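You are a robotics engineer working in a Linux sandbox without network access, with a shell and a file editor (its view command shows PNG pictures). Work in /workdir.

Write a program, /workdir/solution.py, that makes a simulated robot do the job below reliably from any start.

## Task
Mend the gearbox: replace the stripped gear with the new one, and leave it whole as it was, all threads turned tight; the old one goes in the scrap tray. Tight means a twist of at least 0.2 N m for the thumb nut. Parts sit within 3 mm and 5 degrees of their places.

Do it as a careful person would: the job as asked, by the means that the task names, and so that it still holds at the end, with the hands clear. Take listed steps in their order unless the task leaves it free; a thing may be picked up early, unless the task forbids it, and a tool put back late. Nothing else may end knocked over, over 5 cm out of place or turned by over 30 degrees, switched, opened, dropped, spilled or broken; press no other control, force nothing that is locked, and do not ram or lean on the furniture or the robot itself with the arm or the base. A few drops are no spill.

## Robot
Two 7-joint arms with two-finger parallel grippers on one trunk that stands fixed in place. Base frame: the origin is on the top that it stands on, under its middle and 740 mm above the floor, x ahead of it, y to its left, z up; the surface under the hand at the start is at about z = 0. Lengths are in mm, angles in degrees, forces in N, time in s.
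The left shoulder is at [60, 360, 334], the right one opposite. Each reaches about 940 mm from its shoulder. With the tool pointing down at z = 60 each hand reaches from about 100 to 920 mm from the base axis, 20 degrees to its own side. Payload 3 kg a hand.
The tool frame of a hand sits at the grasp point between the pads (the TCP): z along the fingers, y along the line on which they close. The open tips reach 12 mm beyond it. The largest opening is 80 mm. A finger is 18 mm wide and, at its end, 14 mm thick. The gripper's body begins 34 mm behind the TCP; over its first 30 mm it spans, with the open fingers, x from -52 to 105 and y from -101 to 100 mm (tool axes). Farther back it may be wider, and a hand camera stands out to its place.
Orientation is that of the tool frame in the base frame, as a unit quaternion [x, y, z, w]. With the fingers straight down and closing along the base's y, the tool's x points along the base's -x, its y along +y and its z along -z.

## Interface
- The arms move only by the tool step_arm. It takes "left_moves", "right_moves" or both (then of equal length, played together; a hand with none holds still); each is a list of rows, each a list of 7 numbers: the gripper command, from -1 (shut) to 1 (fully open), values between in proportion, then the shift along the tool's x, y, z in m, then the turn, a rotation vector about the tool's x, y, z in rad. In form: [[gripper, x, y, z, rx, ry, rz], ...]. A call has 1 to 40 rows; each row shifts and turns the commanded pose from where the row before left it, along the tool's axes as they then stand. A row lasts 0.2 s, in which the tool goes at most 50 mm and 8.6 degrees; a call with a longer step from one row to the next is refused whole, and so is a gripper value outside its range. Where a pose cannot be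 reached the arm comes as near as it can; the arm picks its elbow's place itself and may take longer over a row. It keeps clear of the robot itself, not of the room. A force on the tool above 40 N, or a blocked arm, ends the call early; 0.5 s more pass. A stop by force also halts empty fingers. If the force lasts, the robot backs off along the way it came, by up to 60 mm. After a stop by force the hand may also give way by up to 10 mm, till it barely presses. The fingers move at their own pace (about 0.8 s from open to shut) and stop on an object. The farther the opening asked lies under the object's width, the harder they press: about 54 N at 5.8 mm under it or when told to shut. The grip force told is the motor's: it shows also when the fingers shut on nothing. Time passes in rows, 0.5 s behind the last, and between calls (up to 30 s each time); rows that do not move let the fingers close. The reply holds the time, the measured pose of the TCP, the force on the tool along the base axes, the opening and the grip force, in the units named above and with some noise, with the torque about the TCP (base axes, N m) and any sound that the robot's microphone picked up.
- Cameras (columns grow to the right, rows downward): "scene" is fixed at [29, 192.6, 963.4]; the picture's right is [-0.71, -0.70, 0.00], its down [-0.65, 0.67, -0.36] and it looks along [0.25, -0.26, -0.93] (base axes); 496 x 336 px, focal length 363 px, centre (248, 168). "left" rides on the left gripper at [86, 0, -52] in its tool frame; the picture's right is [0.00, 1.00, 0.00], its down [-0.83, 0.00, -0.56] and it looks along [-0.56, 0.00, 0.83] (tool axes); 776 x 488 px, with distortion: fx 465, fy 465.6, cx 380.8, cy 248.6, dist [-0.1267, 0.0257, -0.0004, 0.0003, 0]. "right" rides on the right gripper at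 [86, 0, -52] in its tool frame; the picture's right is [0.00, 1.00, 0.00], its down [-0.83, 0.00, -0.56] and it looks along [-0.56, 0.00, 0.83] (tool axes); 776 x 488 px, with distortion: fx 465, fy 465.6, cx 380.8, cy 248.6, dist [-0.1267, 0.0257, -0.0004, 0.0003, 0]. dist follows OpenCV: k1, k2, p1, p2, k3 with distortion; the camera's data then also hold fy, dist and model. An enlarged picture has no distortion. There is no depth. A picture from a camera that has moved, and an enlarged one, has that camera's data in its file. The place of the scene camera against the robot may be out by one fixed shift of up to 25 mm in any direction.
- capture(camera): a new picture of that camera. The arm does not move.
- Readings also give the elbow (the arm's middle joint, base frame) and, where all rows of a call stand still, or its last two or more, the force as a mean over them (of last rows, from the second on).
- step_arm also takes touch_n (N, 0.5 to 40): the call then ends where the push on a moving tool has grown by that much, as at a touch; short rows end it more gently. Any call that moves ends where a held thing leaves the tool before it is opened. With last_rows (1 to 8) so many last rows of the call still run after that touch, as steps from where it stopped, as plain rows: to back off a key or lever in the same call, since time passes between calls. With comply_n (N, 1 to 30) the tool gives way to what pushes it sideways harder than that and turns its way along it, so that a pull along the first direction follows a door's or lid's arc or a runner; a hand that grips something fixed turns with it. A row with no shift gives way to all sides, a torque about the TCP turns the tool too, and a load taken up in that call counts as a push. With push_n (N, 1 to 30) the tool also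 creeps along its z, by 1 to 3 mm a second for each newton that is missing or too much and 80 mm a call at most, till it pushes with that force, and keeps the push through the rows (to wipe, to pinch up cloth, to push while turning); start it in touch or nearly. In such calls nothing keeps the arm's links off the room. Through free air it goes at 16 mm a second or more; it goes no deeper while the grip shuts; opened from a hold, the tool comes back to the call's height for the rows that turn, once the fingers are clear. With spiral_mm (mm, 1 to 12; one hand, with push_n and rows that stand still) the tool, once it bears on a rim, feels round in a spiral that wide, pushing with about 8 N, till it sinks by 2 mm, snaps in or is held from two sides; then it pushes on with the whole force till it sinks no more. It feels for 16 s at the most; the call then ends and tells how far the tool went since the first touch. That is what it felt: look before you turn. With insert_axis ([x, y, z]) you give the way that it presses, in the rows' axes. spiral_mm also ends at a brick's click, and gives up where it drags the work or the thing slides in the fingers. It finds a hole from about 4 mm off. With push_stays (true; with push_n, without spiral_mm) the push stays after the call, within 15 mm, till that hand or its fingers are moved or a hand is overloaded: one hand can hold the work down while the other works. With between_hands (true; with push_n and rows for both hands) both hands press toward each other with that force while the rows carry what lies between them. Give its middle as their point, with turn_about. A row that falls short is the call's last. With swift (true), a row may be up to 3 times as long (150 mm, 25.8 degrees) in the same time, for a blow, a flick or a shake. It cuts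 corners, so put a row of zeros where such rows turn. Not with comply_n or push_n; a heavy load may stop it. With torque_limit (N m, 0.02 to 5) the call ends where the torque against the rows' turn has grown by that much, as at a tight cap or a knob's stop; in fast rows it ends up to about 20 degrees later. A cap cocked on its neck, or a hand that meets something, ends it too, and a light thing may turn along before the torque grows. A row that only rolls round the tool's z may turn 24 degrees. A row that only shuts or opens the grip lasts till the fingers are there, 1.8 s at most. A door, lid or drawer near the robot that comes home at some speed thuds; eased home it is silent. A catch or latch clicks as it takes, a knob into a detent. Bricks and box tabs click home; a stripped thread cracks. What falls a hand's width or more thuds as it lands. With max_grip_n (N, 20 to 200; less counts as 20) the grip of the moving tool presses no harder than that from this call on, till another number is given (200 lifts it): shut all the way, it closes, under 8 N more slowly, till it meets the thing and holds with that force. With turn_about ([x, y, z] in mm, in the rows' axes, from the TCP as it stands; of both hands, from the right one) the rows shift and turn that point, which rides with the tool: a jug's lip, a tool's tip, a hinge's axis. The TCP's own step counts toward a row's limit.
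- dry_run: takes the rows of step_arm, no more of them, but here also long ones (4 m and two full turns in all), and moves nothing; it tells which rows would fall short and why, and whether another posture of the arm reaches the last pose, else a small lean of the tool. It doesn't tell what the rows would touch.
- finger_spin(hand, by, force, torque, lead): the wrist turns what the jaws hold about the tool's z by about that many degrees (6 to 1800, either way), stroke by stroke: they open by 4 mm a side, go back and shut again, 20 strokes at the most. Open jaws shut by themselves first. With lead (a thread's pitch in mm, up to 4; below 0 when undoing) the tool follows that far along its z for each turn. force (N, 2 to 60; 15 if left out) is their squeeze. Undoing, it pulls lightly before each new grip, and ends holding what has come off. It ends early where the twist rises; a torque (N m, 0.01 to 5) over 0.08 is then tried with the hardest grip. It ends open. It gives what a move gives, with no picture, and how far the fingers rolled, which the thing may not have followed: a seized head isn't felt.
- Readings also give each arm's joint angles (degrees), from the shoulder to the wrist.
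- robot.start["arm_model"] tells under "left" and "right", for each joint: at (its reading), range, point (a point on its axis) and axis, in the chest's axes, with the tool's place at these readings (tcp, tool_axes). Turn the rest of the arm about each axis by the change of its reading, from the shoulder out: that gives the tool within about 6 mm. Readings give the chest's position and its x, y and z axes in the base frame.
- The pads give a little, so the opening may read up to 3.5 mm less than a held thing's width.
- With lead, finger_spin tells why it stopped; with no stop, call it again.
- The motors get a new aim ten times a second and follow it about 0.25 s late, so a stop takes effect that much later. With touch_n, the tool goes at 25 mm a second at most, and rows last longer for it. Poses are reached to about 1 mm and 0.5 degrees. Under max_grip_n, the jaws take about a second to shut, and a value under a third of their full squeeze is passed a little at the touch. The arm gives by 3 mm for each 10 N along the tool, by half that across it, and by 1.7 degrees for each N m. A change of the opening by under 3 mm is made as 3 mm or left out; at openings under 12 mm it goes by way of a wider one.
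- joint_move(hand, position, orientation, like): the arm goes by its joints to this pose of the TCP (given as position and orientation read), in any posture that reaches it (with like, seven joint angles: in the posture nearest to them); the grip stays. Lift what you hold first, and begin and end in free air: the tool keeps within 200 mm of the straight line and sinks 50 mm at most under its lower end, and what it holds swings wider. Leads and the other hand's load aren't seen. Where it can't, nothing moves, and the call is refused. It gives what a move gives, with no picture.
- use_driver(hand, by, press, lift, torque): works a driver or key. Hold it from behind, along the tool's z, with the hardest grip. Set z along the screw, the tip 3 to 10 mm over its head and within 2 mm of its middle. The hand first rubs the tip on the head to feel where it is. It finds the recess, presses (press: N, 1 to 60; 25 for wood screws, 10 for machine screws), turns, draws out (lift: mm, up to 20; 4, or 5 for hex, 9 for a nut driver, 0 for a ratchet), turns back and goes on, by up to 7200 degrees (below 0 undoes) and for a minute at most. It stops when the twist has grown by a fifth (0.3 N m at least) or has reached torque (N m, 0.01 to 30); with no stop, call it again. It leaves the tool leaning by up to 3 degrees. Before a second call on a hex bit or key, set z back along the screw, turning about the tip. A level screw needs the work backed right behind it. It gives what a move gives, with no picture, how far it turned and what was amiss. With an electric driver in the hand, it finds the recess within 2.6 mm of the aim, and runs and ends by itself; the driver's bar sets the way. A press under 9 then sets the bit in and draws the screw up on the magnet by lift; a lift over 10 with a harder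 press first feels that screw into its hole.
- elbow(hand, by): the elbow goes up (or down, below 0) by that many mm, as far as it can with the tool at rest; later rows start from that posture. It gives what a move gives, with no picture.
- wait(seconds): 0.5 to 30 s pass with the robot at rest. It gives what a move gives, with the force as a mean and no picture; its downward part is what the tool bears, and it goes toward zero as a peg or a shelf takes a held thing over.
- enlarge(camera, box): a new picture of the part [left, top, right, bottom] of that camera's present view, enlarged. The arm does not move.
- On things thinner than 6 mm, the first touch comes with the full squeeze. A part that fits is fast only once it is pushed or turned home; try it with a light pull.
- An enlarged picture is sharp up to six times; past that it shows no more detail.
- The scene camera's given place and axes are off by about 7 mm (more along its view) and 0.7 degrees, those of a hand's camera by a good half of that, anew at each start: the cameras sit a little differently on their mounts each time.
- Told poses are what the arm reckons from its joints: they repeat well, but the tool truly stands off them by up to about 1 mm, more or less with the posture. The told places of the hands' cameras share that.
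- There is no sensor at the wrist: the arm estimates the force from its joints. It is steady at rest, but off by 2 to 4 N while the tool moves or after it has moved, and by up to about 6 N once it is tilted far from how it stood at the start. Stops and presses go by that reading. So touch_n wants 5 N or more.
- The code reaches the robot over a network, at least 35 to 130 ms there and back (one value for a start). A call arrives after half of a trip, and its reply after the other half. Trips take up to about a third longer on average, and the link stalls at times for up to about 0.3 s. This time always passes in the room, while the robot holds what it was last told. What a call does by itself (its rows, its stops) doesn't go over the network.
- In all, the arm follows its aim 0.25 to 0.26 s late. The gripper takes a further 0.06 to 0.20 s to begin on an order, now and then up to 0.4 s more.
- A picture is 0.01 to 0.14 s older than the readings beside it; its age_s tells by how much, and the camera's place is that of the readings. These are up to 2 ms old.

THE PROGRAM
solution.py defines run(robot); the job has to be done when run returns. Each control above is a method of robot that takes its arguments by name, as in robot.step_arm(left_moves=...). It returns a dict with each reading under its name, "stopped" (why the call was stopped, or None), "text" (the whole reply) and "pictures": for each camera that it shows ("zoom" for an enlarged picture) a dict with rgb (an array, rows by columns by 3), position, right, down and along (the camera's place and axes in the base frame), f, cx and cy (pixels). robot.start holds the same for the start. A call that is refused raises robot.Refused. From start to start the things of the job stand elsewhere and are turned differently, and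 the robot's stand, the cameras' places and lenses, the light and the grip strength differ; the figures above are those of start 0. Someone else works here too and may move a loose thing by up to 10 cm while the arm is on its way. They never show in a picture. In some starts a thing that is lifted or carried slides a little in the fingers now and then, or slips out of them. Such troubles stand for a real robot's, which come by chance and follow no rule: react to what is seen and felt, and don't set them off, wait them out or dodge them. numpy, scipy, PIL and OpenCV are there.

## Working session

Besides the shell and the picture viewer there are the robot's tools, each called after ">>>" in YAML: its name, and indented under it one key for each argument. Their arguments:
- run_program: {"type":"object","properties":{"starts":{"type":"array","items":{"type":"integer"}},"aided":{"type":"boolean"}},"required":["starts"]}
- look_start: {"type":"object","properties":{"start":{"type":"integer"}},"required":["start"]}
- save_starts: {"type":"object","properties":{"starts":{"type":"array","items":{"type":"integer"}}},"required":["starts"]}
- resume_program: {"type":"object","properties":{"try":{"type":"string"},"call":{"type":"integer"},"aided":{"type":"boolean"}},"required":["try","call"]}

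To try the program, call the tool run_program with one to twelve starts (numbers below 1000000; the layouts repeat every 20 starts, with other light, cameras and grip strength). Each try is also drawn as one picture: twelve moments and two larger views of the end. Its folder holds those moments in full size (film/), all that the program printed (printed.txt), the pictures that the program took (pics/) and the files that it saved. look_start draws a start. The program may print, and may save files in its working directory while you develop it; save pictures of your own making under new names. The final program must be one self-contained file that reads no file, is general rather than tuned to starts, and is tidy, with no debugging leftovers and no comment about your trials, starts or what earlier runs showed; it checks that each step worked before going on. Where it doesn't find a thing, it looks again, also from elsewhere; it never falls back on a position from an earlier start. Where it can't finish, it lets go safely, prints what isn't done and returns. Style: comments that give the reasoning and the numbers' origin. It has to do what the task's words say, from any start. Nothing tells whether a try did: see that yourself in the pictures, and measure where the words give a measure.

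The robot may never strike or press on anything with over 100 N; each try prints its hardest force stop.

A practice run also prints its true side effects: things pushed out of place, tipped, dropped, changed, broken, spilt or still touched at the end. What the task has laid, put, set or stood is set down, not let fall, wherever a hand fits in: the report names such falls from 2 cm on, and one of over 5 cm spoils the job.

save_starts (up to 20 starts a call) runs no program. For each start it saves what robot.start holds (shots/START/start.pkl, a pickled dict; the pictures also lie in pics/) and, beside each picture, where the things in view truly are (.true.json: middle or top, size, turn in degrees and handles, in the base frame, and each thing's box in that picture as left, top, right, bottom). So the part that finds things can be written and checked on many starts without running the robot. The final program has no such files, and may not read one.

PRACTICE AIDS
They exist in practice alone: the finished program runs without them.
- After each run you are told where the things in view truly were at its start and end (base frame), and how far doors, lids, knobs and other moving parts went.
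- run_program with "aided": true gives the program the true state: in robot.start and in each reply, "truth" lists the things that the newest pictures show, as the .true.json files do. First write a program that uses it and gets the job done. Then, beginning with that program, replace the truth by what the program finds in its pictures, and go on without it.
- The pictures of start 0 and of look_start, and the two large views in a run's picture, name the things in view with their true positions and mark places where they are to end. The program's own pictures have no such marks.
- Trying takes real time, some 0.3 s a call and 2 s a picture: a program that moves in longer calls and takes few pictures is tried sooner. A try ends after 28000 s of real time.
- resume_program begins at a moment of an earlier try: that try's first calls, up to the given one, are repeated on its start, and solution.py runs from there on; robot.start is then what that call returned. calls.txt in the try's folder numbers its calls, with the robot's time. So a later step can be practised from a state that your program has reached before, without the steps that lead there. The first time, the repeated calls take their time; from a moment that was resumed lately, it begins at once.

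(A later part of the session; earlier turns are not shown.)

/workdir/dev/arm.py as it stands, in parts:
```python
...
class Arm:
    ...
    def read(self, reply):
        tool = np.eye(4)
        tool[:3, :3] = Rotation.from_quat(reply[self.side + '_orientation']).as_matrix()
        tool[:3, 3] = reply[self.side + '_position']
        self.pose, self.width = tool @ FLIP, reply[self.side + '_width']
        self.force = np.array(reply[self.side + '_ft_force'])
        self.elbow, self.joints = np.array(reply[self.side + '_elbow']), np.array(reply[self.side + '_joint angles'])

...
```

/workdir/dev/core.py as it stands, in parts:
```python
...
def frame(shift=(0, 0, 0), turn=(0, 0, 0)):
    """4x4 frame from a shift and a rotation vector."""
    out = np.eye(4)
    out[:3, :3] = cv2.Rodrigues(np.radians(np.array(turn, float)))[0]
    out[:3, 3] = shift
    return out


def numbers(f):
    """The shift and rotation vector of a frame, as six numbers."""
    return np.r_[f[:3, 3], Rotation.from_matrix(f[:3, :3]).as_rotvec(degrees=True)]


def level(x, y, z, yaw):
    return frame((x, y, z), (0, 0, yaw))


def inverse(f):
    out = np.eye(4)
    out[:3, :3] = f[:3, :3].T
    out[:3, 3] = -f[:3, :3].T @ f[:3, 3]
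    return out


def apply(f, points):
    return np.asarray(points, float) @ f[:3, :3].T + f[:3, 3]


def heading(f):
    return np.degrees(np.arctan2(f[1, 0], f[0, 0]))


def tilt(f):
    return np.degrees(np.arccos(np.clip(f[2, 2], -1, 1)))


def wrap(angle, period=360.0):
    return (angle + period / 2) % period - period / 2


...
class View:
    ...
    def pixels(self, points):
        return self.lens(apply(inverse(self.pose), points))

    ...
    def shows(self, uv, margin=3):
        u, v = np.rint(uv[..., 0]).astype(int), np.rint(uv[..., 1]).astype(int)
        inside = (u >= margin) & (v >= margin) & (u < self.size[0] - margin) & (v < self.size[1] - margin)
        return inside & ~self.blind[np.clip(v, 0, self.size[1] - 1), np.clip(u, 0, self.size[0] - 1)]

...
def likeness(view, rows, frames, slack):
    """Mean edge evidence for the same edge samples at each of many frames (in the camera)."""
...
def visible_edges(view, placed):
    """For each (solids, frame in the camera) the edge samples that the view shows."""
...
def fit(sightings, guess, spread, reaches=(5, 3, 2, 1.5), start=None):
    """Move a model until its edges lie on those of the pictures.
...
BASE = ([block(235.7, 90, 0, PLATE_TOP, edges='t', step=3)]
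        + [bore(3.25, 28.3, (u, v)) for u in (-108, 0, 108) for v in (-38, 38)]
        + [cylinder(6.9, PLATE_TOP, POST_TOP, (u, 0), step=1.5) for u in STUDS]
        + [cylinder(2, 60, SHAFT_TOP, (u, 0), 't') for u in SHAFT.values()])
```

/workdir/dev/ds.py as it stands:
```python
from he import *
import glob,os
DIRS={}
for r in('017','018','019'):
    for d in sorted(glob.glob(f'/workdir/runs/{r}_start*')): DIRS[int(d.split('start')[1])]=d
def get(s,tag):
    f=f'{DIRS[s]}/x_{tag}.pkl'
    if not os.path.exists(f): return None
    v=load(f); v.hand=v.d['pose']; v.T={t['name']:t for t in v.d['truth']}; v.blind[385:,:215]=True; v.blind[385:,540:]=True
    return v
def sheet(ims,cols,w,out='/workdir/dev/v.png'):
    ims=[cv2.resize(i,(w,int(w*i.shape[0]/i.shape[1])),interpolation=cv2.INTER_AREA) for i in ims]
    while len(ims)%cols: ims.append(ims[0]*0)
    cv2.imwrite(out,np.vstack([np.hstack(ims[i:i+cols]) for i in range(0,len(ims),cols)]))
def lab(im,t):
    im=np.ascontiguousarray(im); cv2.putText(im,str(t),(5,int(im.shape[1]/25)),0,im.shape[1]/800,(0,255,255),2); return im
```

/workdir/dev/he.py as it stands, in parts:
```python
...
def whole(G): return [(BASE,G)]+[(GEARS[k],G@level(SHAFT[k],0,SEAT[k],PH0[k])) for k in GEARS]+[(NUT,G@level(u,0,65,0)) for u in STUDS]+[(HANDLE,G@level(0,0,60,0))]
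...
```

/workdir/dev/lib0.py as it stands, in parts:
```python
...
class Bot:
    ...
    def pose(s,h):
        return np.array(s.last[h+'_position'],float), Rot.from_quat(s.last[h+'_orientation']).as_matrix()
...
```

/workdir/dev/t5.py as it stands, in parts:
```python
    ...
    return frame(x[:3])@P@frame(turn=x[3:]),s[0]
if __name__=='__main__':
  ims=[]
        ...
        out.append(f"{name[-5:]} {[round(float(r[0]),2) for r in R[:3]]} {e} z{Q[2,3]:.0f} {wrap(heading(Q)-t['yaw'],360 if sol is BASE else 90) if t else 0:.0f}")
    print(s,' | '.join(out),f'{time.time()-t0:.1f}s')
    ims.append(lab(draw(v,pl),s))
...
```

View /workdir/dev/v.png

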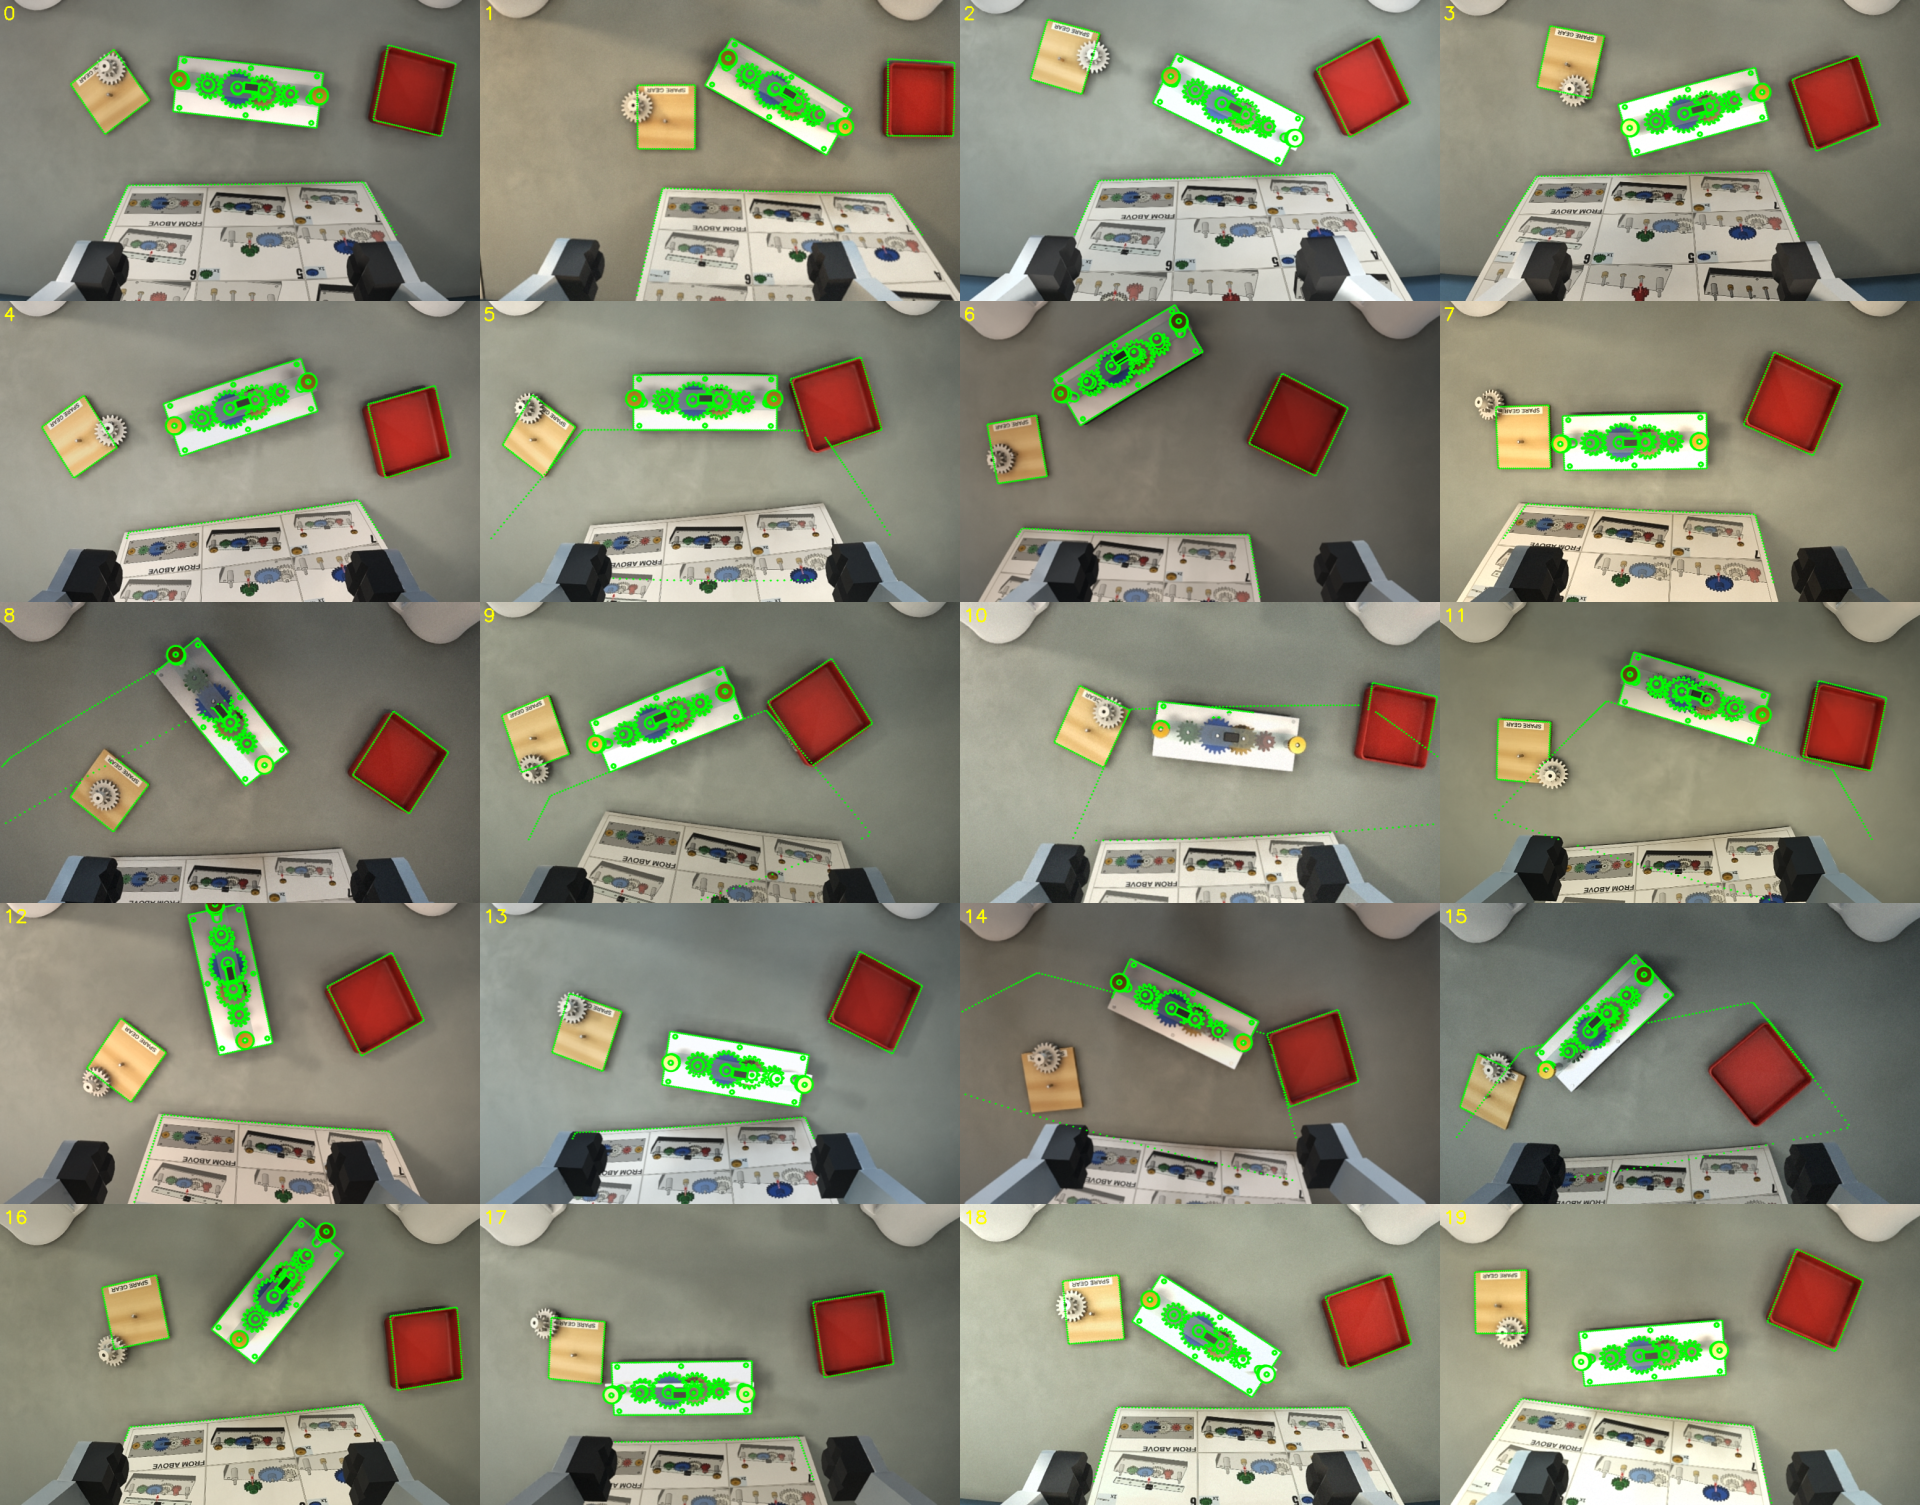

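```bash
cd /workdir && for r in 012 013 014; do echo "=== $r"; sed -n '/^def run/,$p' runs/${r}_start0/solution.py; head -c 3500 runs/${r}_start0/printed.txt; done; sed -n '1,200p' dev/lib0.py
```

```text
=== 012
def run(robot):
    b=Bot(robot); h='right'; b.g[h]=-1
    b.grip(h,36); p=b.pose(h)[0]; go(b,h,[p[0],p[1],130])
    go(b,h,[209.4,149.2,130],down(0)); go(b,h,[209.4,149.2,35]); go(b,h,[209.4,149.2,15.5],step=8)
    b.grip(h,20,max_grip_n=25); b.brief(h,'nut')
    go(b,h,[209.4,149.2,110]); s=np.array([307.,121.9])
    go(b,h,[*s,110],down(130)); go(b,h,[*s,98],hold=2); b.brief(h,'above'); b.shot(h,'nut_a')
    go(b,h,[*s,80],step=2,touch_n=6); b.brief(h,'in'); b.shot(h,'nut_b')
    if b.pose(h)[0][2]>90:
        r=b.rows(h,[[b.g[h],0,0,0,0,0,0]]*2,push_n=5,spiral_mm=3); b.brief(h,'spiral')
    z=b.pose(h)[0][2]; s=b.pose(h)[0][:2]
    for i in range(20):
        r=b.roll(h,150,per=22,dz=150/360,torque_limit=0.3); b.brief(h,'turn'); print(T(b,h,'gearbox base','thumb nut'))
        if r['stopped']: break
        b.grip(h,34); z-=150/360; go(b,h,[*s,z]); b.roll(h,-150,per=24); b.grip(h,20)
    for i in range(3):
        r=b.roll(h,3,per=3); b.brief(h,'more'); b.call('wait',seconds=.5); b.brief(h,'wait'); print(T(b,h,'gearbox base','thumb nut'))
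nut t=495.7 p=[209.1 148.1  15.4] e=[-0.3 -1.1 -0.1] yaw=0.2 z=[0.23 0.  ] F=[-2.7, 0.1, 1.0] T=0.13 w=23.4 g=21.3 j=[112  40 -34 126  48  28  41] stops so far: 1, the hardest at 40 N
above t=502.1 p=[306.3 121.4  97.4] e=[-0.7 -0.5 -0.6] yaw=130.3 z=[ 0.21 -0.1 ] F=[-1.5, 1.1, 0.0] T=0.0 w=23.4 g=20.7 j=[ 88  24 -24 129  18  31 -80] stops so far: 1, the hardest at 40 N
in t=503.9 p=[306.9 122.1  92.1] e=[0. 0. 0.] yaw=130.5 z=[0.26 0.01] F=[-1.2, 0.9, 0.4] T=0.12 w=23.4 g=21.9 j=[ 88  24 -23 128  18  30 -80] stops so far: 1, the hardest at 40 N stopped in row 5 (right hand): the force on the tool changed by as much as was asked; the commanded pose now lies on the row's line, as far along as the tool got
spiral t=507.1 p=[307.  121.   85.9] e=[0. 0. 0.] yaw=130.5 z=[ 0.01 -0.26] F=[-1.3, 1.1, 0.7] T=0.06 w=23.4 g=20.8 j=[ 87  25 -23 128  19  30 -81] the right tool went since the first touch: [0.1, -1.3, -6.0] stops so far: 1, the hardest at 40 N stopped in row 2 (right hand): it sank and bears again, or is held from two sides; the commanded pose is now the measured one
turn t=509.9 p=[306.8 121.2  85.6] e=[-0.2   0.2   0.12] yaw=-19.2 z=[ 0.09 -0.13] F=[-1.4, -0.2, 1.7] T=0.18 w=23.4 g=21.2 j=[114  36 -49 126  45  38  52] stops so far: 1, the hardest at 40 N
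[('gearbox base', [([294.0, 20.0, 39.0], -98.0, 0)]), ('thumb nut', [([308.0, 121.0, 78.0], -20.0, 0)])]
turn t=517.6 p=[306.1 121.1  85.7] e=[-0.9   0.1   0.63] yaw=-19.7 z=[ 0.21 -0.15] F=[-4.2, 1.1, 2.3] T=0.23 w=23.4 g=25.4 j=[113  35 -48 126  44  38  53] stops so far: 1, the hardest at 40 N
[('gearbox base', [([294.0, 20.0, 39.0], -98.0, 0)]), ('thumb nut', [([308.0, 121.0, 77.0], -165.0, 0)])]
turn t=525.6 p=[306.6 121.2  84.6] e=[-0.4   0.2  -0.05] yaw=-19.6 z=[ 0.07 -0.25] F=[-1.4, 1.1, 0.8] T=0.09 w=23.4 g=25.7 j=[114  36 -49 126  45  38  52] stops so far: 1, the hardest at 40 N
[('gearbox base', [([294.0, 20.0, 39.0], -98.0, 0)]), ('thumb nut', [([308.0, 121.0, 77.0], 51.0, 0)])]
turn t=533.8 p=[306.4 121.1  83.9] e=[-0.6   0.1  -0.33] yaw=-19.6 z=[ 0.09 -0.13] F=[-2.9, 2.3, 0.3] T=0.24 w=23.4 g=25.8 j=[114  36 -49 126  45  38  52] stops so far: 1, the hardest at 40 N
[('gearbox base', [([294.0, 20.0, 39.0], -98.0, 0)]), ('thumb nut', [([308.0, 121.0, 76.0], -93.0, 0)])]
turn t=542.0 p=[307.1 120.9  83.2] e=[ 0.1  -0.1  -0.62] yaw=-20.0 z=[ 0.34 -0.06] F=[-1.9, 0.4, 3.1] T=0.25 w=23.4 g=24.3 j=[114  36 -48 126  45  38  52] stops so far: 1, the hardest at 40 N
[('gearbox base', [([294.0, 20.0, 39.0], -98.0, 0)]), ('thumb nut', [([308.0, 121.0, 76.0], 123.0, 0)])]
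turn t=549.4 p=[306.8 120.9  82.1] e=[-0.2 -0.1 -1.3] yaw=-19.8 z=[0. 0.] F=[-2.7, 0.9, 0.0] T=0.28 w=23.4 g=25.7 j=[113  36 -48 126  45  37  52] stops so far: 1, the hardest at 40 N
[('gearbox base', [([294.0, 20.0, 39.0], -98.0, 0)]), ('thumb nut', [([308.0, 121.0, 76.0], -20.0, 0)])]
turn t=556.1 p=[306.9 120.4  81.9] e=[0. 0. 0.] yaw=100.9 z=[ 0.02 -0.16] F=[-1.6, 0.7, 0.6] T=0.2 w=23.4 g=24.1 j=[ 92  27 -27 128  24  30 -55] stops so far: 1, the hardest at 40 N stopped in row 3 (right hand): the torque grew by the amount asked; the commanded pose is now the measured one
[('gearbox base', [([294.0, 20.0, 39.0], -98.0, 0)]), ('thumb nut', [([308.0, 121.0, 76.0], -44.0, 0)])]
more t=557.0 p=[306.9 120.4  81.9] e=[0. 0. 0.] yaw=98.0 z=[ 0.01 -0.16] F=[-1.9, 0.8, 0.5] T=0.11 w=23.4 g=24.3 j=[ 92  27 -28 128  24  30 -52] stops so far: 1, the hardest at 40 N
wait t=558.1 p=[306.9 120.4  81.9] e=[0. 0. 0.] yaw=98.0 z=[=== 013
def run(robot):
    b=Bot(robot); h='right'; b.g[h]=-.5
    s=np.array([306.9,121.2]); z=82.8
    b.grip(h,32); go(b,h,[*s,z],down(130)); b.grip(h,20,max_grip_n=25)
    for i in range(12):
        r=b.roll(h,150,per=22,dz=150/360,torque_limit=0.55); b.brief(h,'turn'); print(T(b,h,'gearbox base','thumb nut'))
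        if r['stopped']: break
        b.grip(h,32); z-=150/360; go(b,h,[*s,z]); b.roll(h,-150,per=24); b.grip(h,20)
    b.call('wait',seconds=.5); b.brief(h,'wait')
    for i in range(8):
        r=b.roll(h,4,per=2); b.brief(h,'more');  print(T(b,h,'gearbox base','thumb nut'))
turn t=569.1 p=[307.2 120.9  82.2] e=[ 0.3  -0.3  -0.18] yaw=-20.5 z=[ 0.09 -0.13] F=[-2.9, 0.4, 0.4] T=0.02 w=23.4 g=21.6 j=[112  35 -47 126  44  37  53] stops so far: 1, the hardest at 40 N
[('gearbox base', [([294.0, 20.0, 39.0], -98.0, 0)]), ('thumb nut', [([308.0, 121.0, 75.0], 158.0, 0)])]
turn t=577.4 p=[306.7 120.9  81.6] e=[-0.2  -0.3  -0.37] yaw=-20.3 z=[-0.13 -0.09] F=[-1.8, 1.3, -0.7] T=0.18 w=23.4 g=23.4 j=[112  35 -47 126  44  37  53] stops so far: 1, the hardest at 40 N
[('gearbox base', [([294.0, 20.0, 39.0], -98.0, 0)]), ('thumb nut', [([308.0, 121.0, 75.0], 14.0, 0)])]
turn t=584.8 p=[306.9 120.8  81.2] e=[ 0.   -0.4  -0.35] yaw=-20.5 z=[ 0.11 -0.02] F=[-2.6, -1.8, 3.1] T=0.02 w=23.4 g=23.6 j=[112  36 -47 126  45  37  53] stops so far: 1, the hardest at 40 N
[('gearbox base', [([294.0, 20.0, 39.0], -98.0, 0)]), ('thumb nut', [([308.0, 121.0, 74.0], -130.0, 0)])]
turn t=592.7 p=[306.9 121.   80.6] e=[ 0.   -0.2  -0.53] yaw=-20.0 z=[0. 0.] F=[-1.9, 1.2, 0.0] T=0.11 w=23.4 g=24.0 j=[112  36 -47 126  45  37  53] stops so far: 1, the hardest at 40 N
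[('gearbox base', [([294.0, 20.0, 39.0], -98.0, 0)]), ('thumb nut', [([308.0, 121.0, 74.0], 88.0, 0)])]
turn t=600.6 p=[307.3 120.9  79.7] e=[ 0.4  -0.3  -1.02] yaw=-20.4 z=[-0.13 -0.09] F=[-3.1, 0.0, -0.3] T=0.12 w=23.4 g=26.1 j=[112  36 -47 126  45  37  53] stops so far: 1, the hardest at 40 N
[('gearbox base', [([294.0, 20.0, 39.0], -98.0, 0)]), ('thumb nut', [([308.0, 121.0, 73.0], -57.0, 0)])]
turn t=608.0 p=[307.4 120.7  79. ] e=[ 0.5 -0.5 -1.3] yaw=-20.2 z=[-0.23  0.04] F=[-1.2, 1.0, 0.2] T=0.1 w=23.4 g=24.2 j=[112  35 -46 126  45  37  53] stops so far: 1, the hardest at 40 N
[('gearbox base', [([294.0, 20.0, 39.0], -98.0, 0)]), ('thumb nut', [([308.0, 121.0, 73.0], 159.0, 0)])]
turn t=615.6 p=[307.2 120.9  78.4] e=[ 0.3  -0.3  -1.48] yaw=-20.6 z=[-0.11  0.02] F=[-2.9, -1.0, 4.4] T=-0.02 w=23.4 g=20.9 j=[112  36 -47 126  46  37  52] stops so far: 1, the hardest at 40 N
[('gearbox base', [([294.0, 20.0, 39.0], -98.0, 0)]), ('thumb nut', [([308.0, 121.0, 73.0], 15.0, 0)])]
turn t=623.1 p=[306.8 120.8  80.3] e=[-0.1  -0.4   0.83] yaw=-20.4 z=[-0.13 -0.09] F=[0.0, -0.4, -0.1] T=0.05 w=23.4 g=20.3 j=[112  36 -48 126  45  37  53] stops so far: 1, the hardest at 40 N
[('gearbox base', [([293.0, 20.0, 39.0], -98.0, 0)]), ('thumb nut', [([307.0, 121.0, 72.0], -129.0, 0)])]
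turn t=631.1 p=[306.6 120.8  79.6] e=[-0.3  -0.4   0.55] yaw=-20.3 z=[-0.02 -0.11] F=[-2.4, -2.9, 0.8] T=0.16 w=24.1 g=27.0 j=[112  36 -47 126  45  37  52] stops so far: 1, the hardest at 40 N
[('gearbox base', [([294.0, 20.0, 39.0], -98.0, 0)]), ('thumb nut', [([307.0, 121.0, 72.0], 105.0, 0)])]
turn t=639.7 p=[306.7 121.   79.1] e=[-0.2  -0.2   0.47] yaw=-20.1 z=[-0.02 -0.11] F=[-1.7, -0.9, 2.6] T=0.15 w=24.1 g=24.9 j=[112  36 -47 126  45  37  52] stops so far: 1, the hardest at 40 N
[('gearbox base', [([294.0, 20.0, 39.0], -98.0, 0)]), ('thumb nut', [([307.0, 121.0, 72.0], 105.0, 0)])]
turn t=648.3 p=[306.7 121.4  78.2] e=[-0.2   0.2  -0.02] yaw=-20.2 z=[ 0.09 -0.13] F=[-1.8, 0.2, 1.3] T=0.22 w=24.5 g=25.0 j=[112  36 -47 126  46  37  52] stops so far: 1, the hardest at 40 N
[('gearbox base', [([293.0, 20.0, 39.0], -98.0, 0)]), ('thumb nut', [([307.0, 122.0, 72.0], 104.0, 0)])]
turn t=656.7 p=[306.9 121.8  77.4] e=[ 0.   0.6 -0.4] yaw=-19.9 z=[ 0.09 -0.13] F=[-2.0, 0.9, 0.3] T=0.13 w=24.5 g=24.8 j=[112  36 -47 126  45  37  52] stops so far: 1, the hardest at 40 N
[('gearbox base', [([294.0, 21.0, 39.0], -98.0,=== 014
def run(robot):
    b=Bot(robot); h='right'; b.g[h]=-.5
    s=np.array([306.9,121.2]); z=79.5
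    def trial(w,g,lim,per=4):
        b.grip(h,32); go(b,h,[*s,z],down(100)); b.roll(h,4,per=4)
        if w<30: b.grip(h,w,max_grip_n=g)
        t0=b.last[h+'_wrist_torque'][2]
        r=b.roll(h,40,per=per,torque_limit=lim); 
        R=b.pose(h)[1]; yaw=np.degrees(np.arctan2(-R[0,1],R[1,1]))
        print(w,g,lim,per,'turned %.1f'%(96-yaw),bool(r['stopped']),'T',t0,r[h+'_wrist_torque'][2],'g',r[h+'_grasp_force'],r[h+'_width'],[l for l in r['text'].split('\n') if 'sound' in l or 'heard' in l],T(b,h,'gearbox base','thumb nut') if w<30 else '')
    for lim in (.15,.2,.3): trial(32,25,lim)
    for lim in (.2,.3,.4): trial(20,25,lim)
    for lim in (.2,.3,.4,.5,.6,.8): trial(0,200,lim)
    b.grip(h,32); go(b,h,[*s,z],down(60))
    r=b.call('finger_spin',hand=h,by=180,force=20,torque=0.4,lead=1); print(r['text']); print(T(b,h,'gearbox base','thumb nut'))
32 25 0.15 4 turned 40.5 False T 0.14 0.17 g 0.1 31.8 [] 
32 25 0.2 4 turned 40.8 False T 0.1 0.11 g 0.0 31.8 [] 
32 25 0.3 4 turned 40.7 False T 0.23 0.14 g 0.1 31.8 [] 
20 25 0.2 4 turned 1.1 True T 0.06 0.15 g 26.4 23.8 [] [('gearbox base', [([294.0, 21.0, 39.0], -98.0, 0)]), ('thumb nut', [([308.0, 122.0, 72.0], 103.0, 0)])]
20 25 0.3 4 turned 29.6 True T 0.03 0.01 g 24.4 23.4 [] [('gearbox base', [([294.0, 21.0, 39.0], -98.0, 0)]), ('thumb nut', [([307.0, 122.0, 72.0], 103.0, 0)])]
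20 25 0.4 4 turned 30.5 True T 0.1 -0.03 g 24.4 23.4 [] [('gearbox base', [([294.0, 21.0, 39.0], -98.0, 0)]), ('thumb nut', [([307.0, 122.0, 72.0], 103.0, 0)])]
0 200 0.2 4 turned 0.5 True T 0.04 0.41 g 54.2 23.1 [] [('gearbox base', [([294.0, 21.0, 39.0], -98.0, 0)]), ('thumb nut', [([307.0, 122.0, 72.0], 100.0, 0)])]
0 200 0.3 4 turned 1.8 True T 0.22 -0.02 g 53.9 23.1 [] [('gearbox base', [([294.0, 21.0, 39.0], -98.0, 0)]), ('thumb nut', [([308.0, 122.0, 72.0], 95.0, 0)])]
0 200 0.4 4 turned 2.4 True T 0.02 -0.08 g 54.1 23.1 [] [('gearbox base', [([294.0, 21.0, 39.0], -98.0, 0)]), ('thumb nut', [([308.0, 122.0, 72.0], 94.0, 0)])]
0 200 0.5 4 turned 4.5 True T 0.0 0.05 g 53.8 23.1 [] [('gearbox base', [([294.0, 21.0, 39.0], -98.0, 0)]), ('thumb nut', [([308.0, 122.0, 72.0], 93.0, 0)])]
0 200 0.6 4 turned 7.1 True T -0.09 0.01 g 53.8 23.1 [] [('gearbox base', [([294.0, 21.0, 39.0], -98.0, 0)]), ('thumb nut', [([308.0, 122.0, 72.0], 91.0, 0)])]
0 200 0.8 4 turned 39.8 False T -0.01 0.07 g 54.4 23.1 [] [('gearbox base', [([294.0, 21.0, 39.0], -98.0, 0)]), ('thumb nut', [([308.0, 122.0, 72.0], 90.0, 0)])]
time_s: 768.3
left_position: [349.5, 449.3, 302.0]
left_orientation: [0.0, 1.0, 0.001, 0.001]
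left_ft_force: [0.3, 0.9, -0.3]
left_mean force: [0.29, 0.85, -0.27]
left_wrist_torque: [0.04, -0.01, 0.09]
left_width: 40.2
left_grasp_force: 0.1
left_joint angles: [8.0, -48.4, -24.5, 161.9, -20.1, 65.1, -0.1]
left_elbow: [-119.9, 420.0, 599.9]
right_position: [306.8, 121.7, 79.5]
right_orientation: [-0.498, 0.867, 0.002, 0.003]
right_ft_force: [-2.2, -0.1, 0.6]
right_mean force: [-2.54, 0.18, 0.59]
right_wrist_torque: [0.05, 0.05, 0.15]
right_width: 37.8
right_grasp_force: 0.0
right_joint angles: [78.6, 24.7, -14.5, 128.8, 13.0, 27.5, -6.1]
right_elbow: [121.3, -164.0, 588.0]
chest position: [0.0, -0.0, 334.0]
chest axes: [[1.0, 0.0, 0.0], [0.0, 1.0, 0.0], [0.0, 0.0, 1.0]]
stops so far: 1, the hardest at 40 N
fingers rolled: 180.0
strokes: 3
[('gearbox base', [([294.0, 21.0, 39.0], -98.0, 0)]), ('thumb nut', [([308.0, 122.0, 72.0], 90.0, 0)])]
import numpy as np, cv2, pickle, time
from scipy.spatial.transform import Rotation as Rot
np.set_printoptions(suppress=True,precision=2,linewidth=200)
def down(yaw, pitch=0.0, roll=0.0):
    return Rot.from_euler('z',yaw,degrees=True).as_matrix() @ np.diag([-1.,1,-1]) @ Rot.from_euler('yx',[pitch,roll],degrees=True).as_matrix()
class Bot:
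    def __init__(s, robot):
        s.r=robot; s.last=robot.start if 'left_position' in robot.start else robot.wait(seconds=0.5); s.g={h:float(np.clip(s.last[h+'_width']/40-1,-1,1)) for h in('left','right')}; s.n=0; s.log=[]
        s.cmd={h:s.pose(h) for h in('left','right')}
    def pose(s,h):
        return np.array(s.last[h+'_position'],float), Rot.from_quat(s.last[h+'_orientation']).as_matrix()
    def call(s,name,**k):
        r=getattr(s.r,name)(**k)
        if 'left_position' in r or 'right_position' in r: s.last=r
        if 'hand' in k and name!='elbow': s.cmd[k['hand']]=s.pose(k['hand'])
        return r
    def rows(s,h,rows,**k):
        rows=[[float(x) for x in r] for r in rows]
        for i in range(0,len(rows),40):
            r=s.call('step_arm',**{h+'_moves':rows[i:i+40]},**k)
            p,R=s.cmd[h]
            for q in rows[i:i+40]:
                p=p+R@np.array(q[1:4])*1000; R=R@Rot.from_rotvec(q[4:]).as_matrix()
            s.cmd[h]=(p,R)
            if r['stopped'] or 'push_n' in k or 'comply_n' in k or 'out of reach' in r['text']: s.cmd[h]=s.pose(h)
            if r['stopped']: break
        return r
    def move(s,h,p=None,R=None,step=40.,ang=8.,hold=0,d=None,**k):
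        p0,R0=s.cmd[h]; p=p0 if p is None else np.array(p,float)
        if d is not None: p=p+np.array(d,float)
        if R is None: R=R0
        rv=Rot.from_matrix(R0.T@R).as_rotvec()
        n=max(1,int(np.ceil(np.linalg.norm(p-p0)/step)),int(np.ceil(np.degrees(np.linalg.norm(rv))/ang)))
        rows=[]
        for i in range(n):
            Ri=R0@Rot.from_rotvec(rv*i/n).as_matrix()
            rows.append([s.g[h],*(Ri.T@(p-p0)/n/1000),*(rv/n)])
        rows+=[[s.g[h],0,0,0,0,0,0]]*hold
        return s.rows(h,rows,**k)
    def roll(s,h,deg,per=20.,dz=0.,**k):
        n=int(np.ceil(abs(deg)/per))
        return s.rows(h,[[s.g[h],0,0,dz/n/1000,0,0,np.radians(deg/n)]]*n,**k)
    def grip(s,h,w,n=1,**k):
        s.g[h]=float(np.clip(w/40-1,-1,1))
        return s.call('step_arm',**{h+'_moves':[[s.g[h],0,0,0,0,0,0]]*n},**k)
    def shot(s,h,tag,box=None):
        r=s.call('capture',camera=h) if box is None else s.call('enlarge',camera=h,box=box)
        pic=list(r['pictures'].values())[0]
        cv2.imwrite(f'x_{tag}.png',pic['rgb'][:,:,::-1])
        pickle.dump({'pic':pic,'hand':h,'truth':r.get('truth'),'read':{k:v for k,v in s.last.items() if k not in('pictures',)}},open(f'x_{tag}.pkl','wb'))
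        return r
    def brief(s,h,tag=''):
        r=s.last; p,R=s.pose(h)
        yaw=np.degrees(np.arctan2(-R[0,1],R[1,1]))
        extra=[l for l in r['text'].split('\n') if not any(l.startswith(x) for x in('time_s','left_','right_','chest','left joints','right joints'))]
        print(f"{tag} t={r['time_s']} p={p} e={p-s.cmd[h][0]} yaw={yaw:.1f} z={np.degrees(R[:2,2])} F={r[h+'_ft_force']} T={r[h+'_wrist_torque'][2]} w={r[h+'_width']} g={r[h+'_grasp_force']} j={np.round(r[h+'_joint angles']).astype(int)}",*extra)
def truth(r,name):
    return [(t['centre'],t['yaw'],t['tilt']) for t in r['truth'] if t['name']==name]
def sync(b,h): b.cmd[h]=b.pose(h)
def go(b,h,p,R=None,**k):
    pm,Rm=b.pose(h); pc,Rc=b.cmd[h]
    if np.linalg.norm(pm-pc)>1.8: b.cmd[h]=(pm,Rc)
    return b.move(h,p,R,**k)
def unscrew(b,h,p,yaw,n=16):
    go(b,h,[p[0],p[1],150],down(yaw)); b.grip(h,36); b.roll(h,120)
    go(b,h,[p[0],p[1],95],step=20); go(b,h,[p[0],p[1],80],step=8)
    for i in range(n):
        b.grip(h,20,max_grip_n=25); b.roll(h,-150,per=22,dz=-150/360)
        if i==n-1: break
        b.grip(h,34); sync(b,h); 
        b.roll(h,150,per=24,dz=b.pose(h)[0][2]-(80+(i+1)*150/360))
    b.brief(h,'unscrewed')
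def put(b,h,xy,z,w,yaw=None,hi=130):
    p=b.pose(h)[0]; go(b,h,[p[0],p[1],hi],step=15)
    go(b,h,[*xy,hi],None if yaw is None else down(yaw)); go(b,h,[*xy,z+6],step=25)
    go(b,h,[*xy,z-5],step=2,touch_n=6); b.brief(h,'put'); b.grip(h,w); go(b,h,[*xy,hi])
```

```bash
cd /workdir/dev
cat > see.py <<'E'


# ---------------------------------------------------------------- finding things

def grid(*axes):
    return np.stack(np.meshgrid(*axes, indexing='ij'), -1).reshape(-1, len(axes)).astype(float)


def span(radius, step):
    return step * np.arange(-int(radius / step), int(radius / step) + 1)


def shifted(pose, shifts):
    poses = np.repeat(pose[None], len(shifts), 0)
    poses[:, :shifts.shape[1], 3] += shifts
    return poses


def distinct(poses, scores, count, apart):
    """The best poses, no two of them nearer together than `apart`."""
    out = []
    for _ in range(count):
        best = scores.argmax()
        out.append(poses[best])
        scores = np.where(np.linalg.norm(poses[:, :3, 3] - poses[best, :3, 3], axis=1) < apart, -9, scores)
    return out


def thinned(rows, count):
    return rows[np.linspace(0, len(rows) - 1, min(count, len(rows))).astype(int)]


def sweep(view, outline, attitudes, step, count):
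    """The likeliest poses of an outline anywhere on the part of the table that the hands reach."""
    places = grid(np.arange(100, 640, step), np.arange(-480, 480, step))
    places = places[view.shows(view.pixels(np.c_[places, np.zeros(len(places))]))]
    poses = np.concatenate([shifted(attitude, places) for attitude in attitudes])
    return distinct(poses, likeness(view, thinned(outline.rows, 32), inverse(view.pose) @ poses, round(step / 1.7)),
                    count, 25)


def nearby(view, group, guesses, shifts, count=1):
    """The likeliest of all the guesses, each tried at all the shifts. A group is a list of
    (solids, frame) that moves as one."""
    camera, best = inverse(view.pose), []
    slack = int(np.clip(round(1.1 * view.focal[0] / max((camera @ guesses[0])[2, 3], 60)), 1, 4))  # 1.1 mm
    for guess in guesses:
        seen = visible_edges(view, [(solids, camera @ guess @ f) for solids, f in group])
        rows = np.vstack([(rows.reshape(-1, 4, 3) @ f[:3, :3].T + np.outer([1, 0, 0, 0], f[:3, 3])).reshape(-1, 12)
                          for rows, (_, f) in zip(seen, group)])
        if len(rows) >= 20:
            poses = shifted(guess, shifts)
            scores = likeness(view, thinned(rows, 160), camera @ poses, slack)
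            best.append((scores.max(), poses[scores.argmax()]))
    return [pose for _, pose in sorted(best, key=lambda b: -b[0])[:count]]


def refine(view, group, pose, spread, reaches=(6, 4, 3, 2, 1.5)):
    """The pose at which a group's edges fit best, and the support for each of its members."""
    camera = inverse(view.pose)

    def moved(x):
        return frame(x[:3]) @ pose @ frame(turn=x[3:])

    x, support = fit([(view, lambda x: [(solids, camera @ moved(x) @ f) for solids, f in group])],
                     np.zeros(6), spread, reaches)
    return moved(x), support[0]


def share(support):
    """The share of edge samples that were found; few samples count for less."""
    return sum(n * found for n, found in support) / (sum(n for n, _ in support) + 10)


def best_fit(view, group, poses, spread):
    fits = [refine(view, group, pose, spread) for pose in poses]
    return max(((share(support), pose) for pose, support in fits), key=lambda f: f[0], default=(0, None))


def colour(view, points):
    uv = np.clip(np.rint(view.pixels(points)).astype(int), 0, np.array(view.size) - 1)
    rgb = view.rgb[uv[:, 1], uv[:, 0]] + 10.0
    return (rgb / rgb.sum(1, keepdims=True)).mean(0)


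def mask(view, points, margin=0):
    """Blank out what a convex body with these corners covers."""
    cover = np.zeros(view.blind.shape, np.uint8)
    hull = cv2.convexHull(np.rint(view.pixels(points)).astype(np.int32))
    cv2.fillConvexPoly(cover, hull, 1)
    cv2.polylines(cover, [hull], True, 1, 2 * margin + 1)
    view.blind = view.blind | (cover > 0)
E
cat > t6.py <<'E'
from ds import *
import time,sys
exec(open('arm.py').read()); exec(open('see.py').read())
def grp(): return whole(np.eye(4))
def face(v,P):
    def c(u,w,z): return colour(v,apply(P,[(u+a,b*w,z) for a in(-6,0,6) for b in(-1,1)]))
    lead=(c(-62.5,11,37)-c(62.5,11,47))@[1,-1,0]+(c(17.5,21,47)-c(-17.5,21,37))@[-1,0,1]
    return (P if lead>0 else P@level(0,0,0,180)),lead
def calib(views,G0,mount):
    seen=[]
    for v in views:
        v.pose=v.hand@mount; v.blind[340:]=True
        P=nearby(v,grp(),[G0@level(0,0,0,a) for a in(-1.5,0,1.5)],grid(span(16,1.5),span(16,1.5),span(6,6)))
        s,P=best_fit(v,grp(),P,[9]*6); s,P=best_fit(v,grp(),[P],[9]*6)
        seen.append((v.hand,inverse(v.pose)@P,s))
    def misses(x):
        box=frame(x[6:9])@G0@frame(turn=x[9:])
        return np.array([numbers(inverse(box)@h@mount@frame(x[:3],x[3:6])@g) for h,g,_ in seen])/[.4,.4,.5,.3,.3,.2]
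    r=least_squares(lambda x:np.r_[misses(x).ravel(),x/[5,5,5,.5,.5,.5,20,20,1,.4,.4,5]],np.zeros(12),loss='soft_l1')
    return mount@frame(r.x[:3],r.x[3:6]),frame(r.x[6:9])@G0@frame(turn=r.x[9:]),r.x,misses(r.x),[s for *_,s in seen]
if __name__=='__main__':
  M={}
  for s in range(20):
    v=get(s,'high'); t0=time.time()
    c=[face(v,P) for P in sweep(v,BASE[0],[level(0,0,0,a) for a in range(0,180,4)],7,3)]
    sh,G=best_fit(v,grp(),[p for p,_ in c],[10,10,2,.5,.5,5]); G=level(*G[:2,3],0,heading(G)); t=v.T['gearbox base']
    print(s,f'lead {c[0][1]:.2f} share {sh:.2f} {time.time()-t0:.1f}s')
    for side in('left','right'):
        V=[get(s,f'{side}{i}') for i in range(4)]
        if V[0] is None: continue
        t0=time.time(); m,G1,x,ms,ss=calib(V,G,inverse(V[0].hand)@V[0].told); M[s,side]=m; M[s,side,'box']=G1; t=V[0].T['gearbox base']
        print('  ',side,x[:6],'box',G1[:3,3]-[*t['centre'][:2],0],f"{wrap(heading(G1)-t['yaw']):.1f} tilt {tilt(G1):.2f}",'miss',np.abs(ms*[.4,.4,.5,.3,.3,.2]).max(0),np.array(ss),f'{time.time()-t0:.1f}s')
  pickle.dump(M,open('mounts.pkl','wb'))
E
python t6.py
```

```text
0 lead -0.28 share 0.81 2.0s
   left [-0.43 -1.01  2.16 -0.79 -0.21 -0.06] box [-0.23  0.63  0.06] 0.6 tilt 0.36 miss [0.26 0.22 0.39 0.21 0.12 0.15] [0.73 0.7  0.75 0.72] 1.9s
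   right [ 2.62  3.36 -2.92 -0.52 -0.52  0.13] box [-0.96  0.61  0.04] 0.3 tilt 0.32 miss [0.47 0.19 0.57 0.22 0.28 0.16] [0.79 0.72 0.81 0.75] 2.0s
1 lead -0.46 share 0.71 2.0s
   left [ 3.99 -0.85 -7.12  0.42  0.02 -0.06] box [-0.63  0.45  0.2 ] -0.3 tilt 0.39 miss [0.5  0.3  0.55 0.21 0.38 0.21] [0.59 0.69 0.68 0.71] 2.0s
   right [-3.56  1.54 -2.27 -0.22 -0.82  0.03] box [-1.15  0.02  0.18] 0.0 tilt 0.36 miss [0.36 0.31 0.47 0.27 0.18 0.15] [0.73 0.71 0.79 0.69] 1.9s
2 lead -0.37 share 0.76 2.0s
   left [ 3.95  0.23 -0.18 -0.21 -0.14 -0.04] box [-0.11  0.44  0.07] 0.2 tilt 0.27 miss [0.12 0.11 0.2  0.24 0.27 0.19] [0.67 0.73 0.71 0.71] 2.2s
   right [-1.47  0.14 -6.16 -0.33 -0.23  0.14] box [ 0.89  0.81 -0.48] -0.3 tilt 0.22 miss [0.37 0.75 0.5  0.38 0.24 0.22] [0.74 0.74 0.77 0.74] 1.9s
3 lead -0.40 share 0.75 1.9s
   left [ 2.78 -3.3  -6.94 -0.22  0.06 -0.18] box [-0.04  0.69 -0.61] 0.4 tilt 0.29 miss [0.12 0.36 0.75 0.4  0.06 0.14] [0.77 0.72 0.79 0.74] 2.0s
   right [-2.02  2.22  6.02 -0.02 -0.27 -0.03] box [0.26 1.16 0.27] 0.0 tilt 0.17 miss [0.67 0.33 0.6  0.16 0.49 0.11] [0.73 0.71 0.76 0.77] 2.0s
4 lead -0.29 share 0.75 2.0s
   left [ 2.   -0.75  4.75  0.08 -0.05 -0.09] box [-0.07 -0.05 -0.22] 0.4 tilt 0.30 miss [0.12 0.3  0.64 0.16 0.07 0.22] [0.76 0.73 0.8  0.76] 2.0s
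   right [-0.2   1.51 -4.7  -0.13 -0.07 -0.08] box [-0.54  0.03  0.24] 0.1 tilt 0.19 miss [0.3  0.13 0.33 0.13 0.29 0.17] [0.77 0.73 0.79 0.78] 2.0s
5 lead -0.30 share 0.77 2.0s
   left [-1.7  -0.84  0.33  0.01  0.07  0.05] box [-0.4   0.55 -0.32] -0.3 tilt 0.38 miss [0.09 0.17 0.69 0.08 0.09 0.13] [0.73 0.7  0.77 0.74] 1.9s
   right [ 6.87 -2.58  5.88 -0.04  0.3   0.26] box [-0.34 -0.07  0.44] -0.8 tilt 0.28 miss [0.34 0.27 0.42 0.26 0.17 0.17] [0.71 0.73 0.83 0.75] 1.9s
6 lead -0.46 share 0.70 1.9s
   left [-3.69  0.53  1.08 -0.42 -0.4  -0.05] box [-0.35  0.75 -0.17] 0.0 tilt 0.24 miss [0.3  0.34 0.19 0.26 0.15 0.11] [0.71 0.71 0.77 0.69] 2.0s
   right [-0.72  5.05  3.   -0.25 -0.29 -0.62] box [-0.22  0.26  0.21] 0.1 tilt 0.19 miss [0.49 0.33 0.28 0.26 0.33 0.16] [0.65 0.67 0.75 0.78] 2.0s
7 lead -0.35 share 0.71 1.9s
   left [-0.25  0.44  4.23  0.32 -0.27  0.01] box [-0.03 -0.7   0.19] -0.2 tilt 0.42 miss [0.16 0.13 0.72 0.14 0.2  0.19] [0.82 0.73 0.74 0.77] 1.9s
   right [-0.88  0.19 -0.02  0.12 -0.39  0.08] box [-0.7   0.2   0.35] -0.0 tilt 0.30 miss [0.47 0.31 0.58 0.25 0.62 0.18] [0.72 0.74 0.75 0.73] 1.8s
8 lead -0.43 share 0.70 1.8s
   left [-0.85 -3.43  6.92 -0.02 -0.13 -0.18] box [ 0.78 -0.45 -0.24] -0.1 tilt 0.37 miss [0.31 0.26 0.27 0.33 0.21 0.23] [0.66 0.71 0.69 0.76] 1.8s
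   right [-1.68 -2.85  9.82  0.08 -0.15  0.36] box [ 0.25 -0.46  0.15] -0.5 tilt 0.27 miss [0.37 0.41 0.16 0.29 0.29 0.18] [0.7  0.74 0.76 0.74] 1.7s
9 lead -0.39 share 0.73 1.8s
   left [ 3.63 -4.95  7.84  0.27 -0.08 -0.06] box [-0.18 -0.07  0.35] -0.2 tilt 0.30 miss [0.09 0.09 0.55 0.15 0.12 0.21] [0.75 0.71 0.75 0.75] 1.8s
   right [-2.91 -1.78  3.1   0.01  0.17 -0.19] box [0.57 0.16 0.07] -0.2 tilt 0.13 miss [0.46 0.24 0.19 0.2  0.48 0.15] [0.69 0.69 0.74 0.76] 1.8s
10 lead -0.37 share 0.69 1.7s
   left [ 1.43 -2.33 -4.19  0.1  -0.21 -0.  ] box [-0.17 -0.52  0.08] -0.2 tilt 0.43 miss [0.22 0.15 0.56 0.31 0.11 0.29] [0.67 0.69 0.76 0.7 ] 1.8s
   right [ 0.95 -2.42 -0.89  0.39  0.17  0.54] box [-0.12  0.12  0.22] -0.6 tilt 0.12 miss [0.51 0.64 0.67 0.23 0.48 0.22] [0.8  0.69 0.78 0.74] 1.8s
11 lead -0.49 share 0.79 1.8s
   left [ 1.6  -0.31 -3.87 -0.35  0.03 -0.09] box [-0.01 -0.11  0.01] 0.2 tilt 0.41 miss [0.12 0.11 0.53 0.15 0.16 0.21] [0.7  0.71 0.79 0.77] 1.8s
   right [-1.43  0.02  4.6   0.05 -0.22  0.18] box [0.29 1.45 0.3 ] 0.0 tilt 0.18 miss [0.35 0.3  0.4  0.11 0.22 0.08] [0.72 0.69 0.78 0.71] 1.8s
12 lead -0.50 share 0.66 1.8s
   left [ 5.98  0.4  -2.    0.12  0.18  0.16] box [-0.01  0.12  0.1 ] 0.4 tilt 0.31 miss [0.57 0.52 0.77 0.25 0.55 0.19] [0.65 0.79 0.74 0.74] 1.8s
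   right [-1.68  0.73  1.99 -0.33 -0.11  0.01] box [ 0.14  0.35 -0.12] 0.4 tilt 0.26 miss [0.27 0.54 0.52 0.28 0.32 0.17] [0.66 0.73 0.72 0.73] 1.7s
13 lead -0.38 share 0.67 1.8s
   left [ 3.38  2.94 -4.98  0.13  0.15 -0.13] box [0.09 0.27 0.21] -0.2 tilt 0.41 miss [0.23 0.1  0.38 0.07 0.12 0.21] [0.72 0.71 0.72 0.73] 1.8s
   right [-2.59 -1.57 -4.81 -0.3  -0.03  0.95] box [0.05 0.36 0.04] -0.7 tilt 0.23 miss [0.97 0.39 1.42 0.45 0.32 0.22] [0.77 0.66 0.71 0.75] 1.7s
14 lead -0.48 share 0.69 1.7s
   left [ 1.41  4.98 -4.89 -0.43 -0.05  0.03] box [ 0.25 -0.17 -0.67] -0.1 tilt 0.41 miss [0.29 0.32 0.43 0.2  0.22 0.15] [0.69 0.7  0.67 0.72] 1.7s
   right [-0.85 -0.71  0.08 -0.2  -0.16  0.38] box [-0.73  1.07 -0.07] -0.5 tilt 0.24 miss [0.27 0.18 0.25 0.15 0.23 0.13] [0.76 0.72 0.76 0.75] 1.7s
15 lead -0.44 share 0.72 1.7s
   left [ 1.29  0.91  2.1   0.06 -0.11  0.02] box [ 0.17 -0.43 -0.05] 0.2 tilt 0.16 miss [0.2  0.19 0.24 0.34 0.48 0.11] [0.71 0.74 0.74 0.69] 1.7s
   right [-4.25 -4.49  4.52  0.02  0.22 -0.04] box [ 0.06 -0.21 -0.08] 0.2 tilt 0.19 miss [0.4  0.47 0.61 0.28 0.43 0.25] [0.62 0.64 0.72 0.74] 1.7s
16 lead -0.51 share 0.72 1.7s
   left [ 0.03  0.86 -0.01 -0.01 -0.29 -0.13] box [-0.99 -0.73 -0.29] 0.3 tilt 0.17 miss [0.36 0.4  0.48 0.43 0.14 0.1 ] [0.76 0.73 0.74 0.7 ] 1.7s
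   right [ 0.96 -0.68  3.97 -0.04  0.29 -0.14] box [-0.49 -0.09 -0.59] 0.0 tilt 0.20 miss [0.54 0.42 0.64 0.21 0.54 0.14] [0.64 0.63 0.65 0.69] 1.7s
17 lead -0.32 share 0.65 1.7s
   left [-1.92  1.99 -5.12 -0.11  0.24  0.22] box [-0.07  0.13  0.03] -0.7 tilt 0.37 miss [0.34 0.34 0.35 0.17 0.29 0.19] [0.75 0.7  0.71 0.74] 1.7s
   right [-1.26  2.45  2.34 -0.39  0.04  0.12] box [-0.19  0.97  0.41] -0.2 tilt 0.23 miss [0.2  0.1  0.31 0.2  0.32 0.23] [0.74 0.69 0.74 0.71] 1.7s
18 lead -0.32 share 0.66 1.7s
   left [-1.68 -3.75 -0.64 -0.49  0.06 -0.1 ] box [ 0.28  0.52 -0.29] -0.2 tilt 0.43 miss [0.18 0.2  0.41 0.16 0.17 0.26] [0.68 0.71 0.72 0.77] 1.8s
   right [ 0.98  3.87  6.4   0.02 -0.15  0.4 ] box [ 0.16  0.26 -0.29] -0.1 tilt 0.28 miss [0.45 0.37 0.27 0.31 0.34 0.13] [0.68 0.72 0.76 0.71] 1.7s
19 lead -0.32 share 0.72 1.7s
   left [-0.17 -2.65  2.4  -0.58  0.05  0.08] box [-0.48 -0.13 -0.24] 0.5 tilt 0.39 miss [0.19 0.45 0.7  0.27 0.18 0.18] [0.77 0.69 0.73 0.72] 1.8s
   right [-2.11  0.89 -0.27  0.37 -0.5   0.11] box [-0.55  0.65  0.18] 0.5 tilt 0.22 miss [0.56 0.41 0.29 0.2  0.35 0.17] [0.75 0.71 0.75 0.72] 1.8s
```

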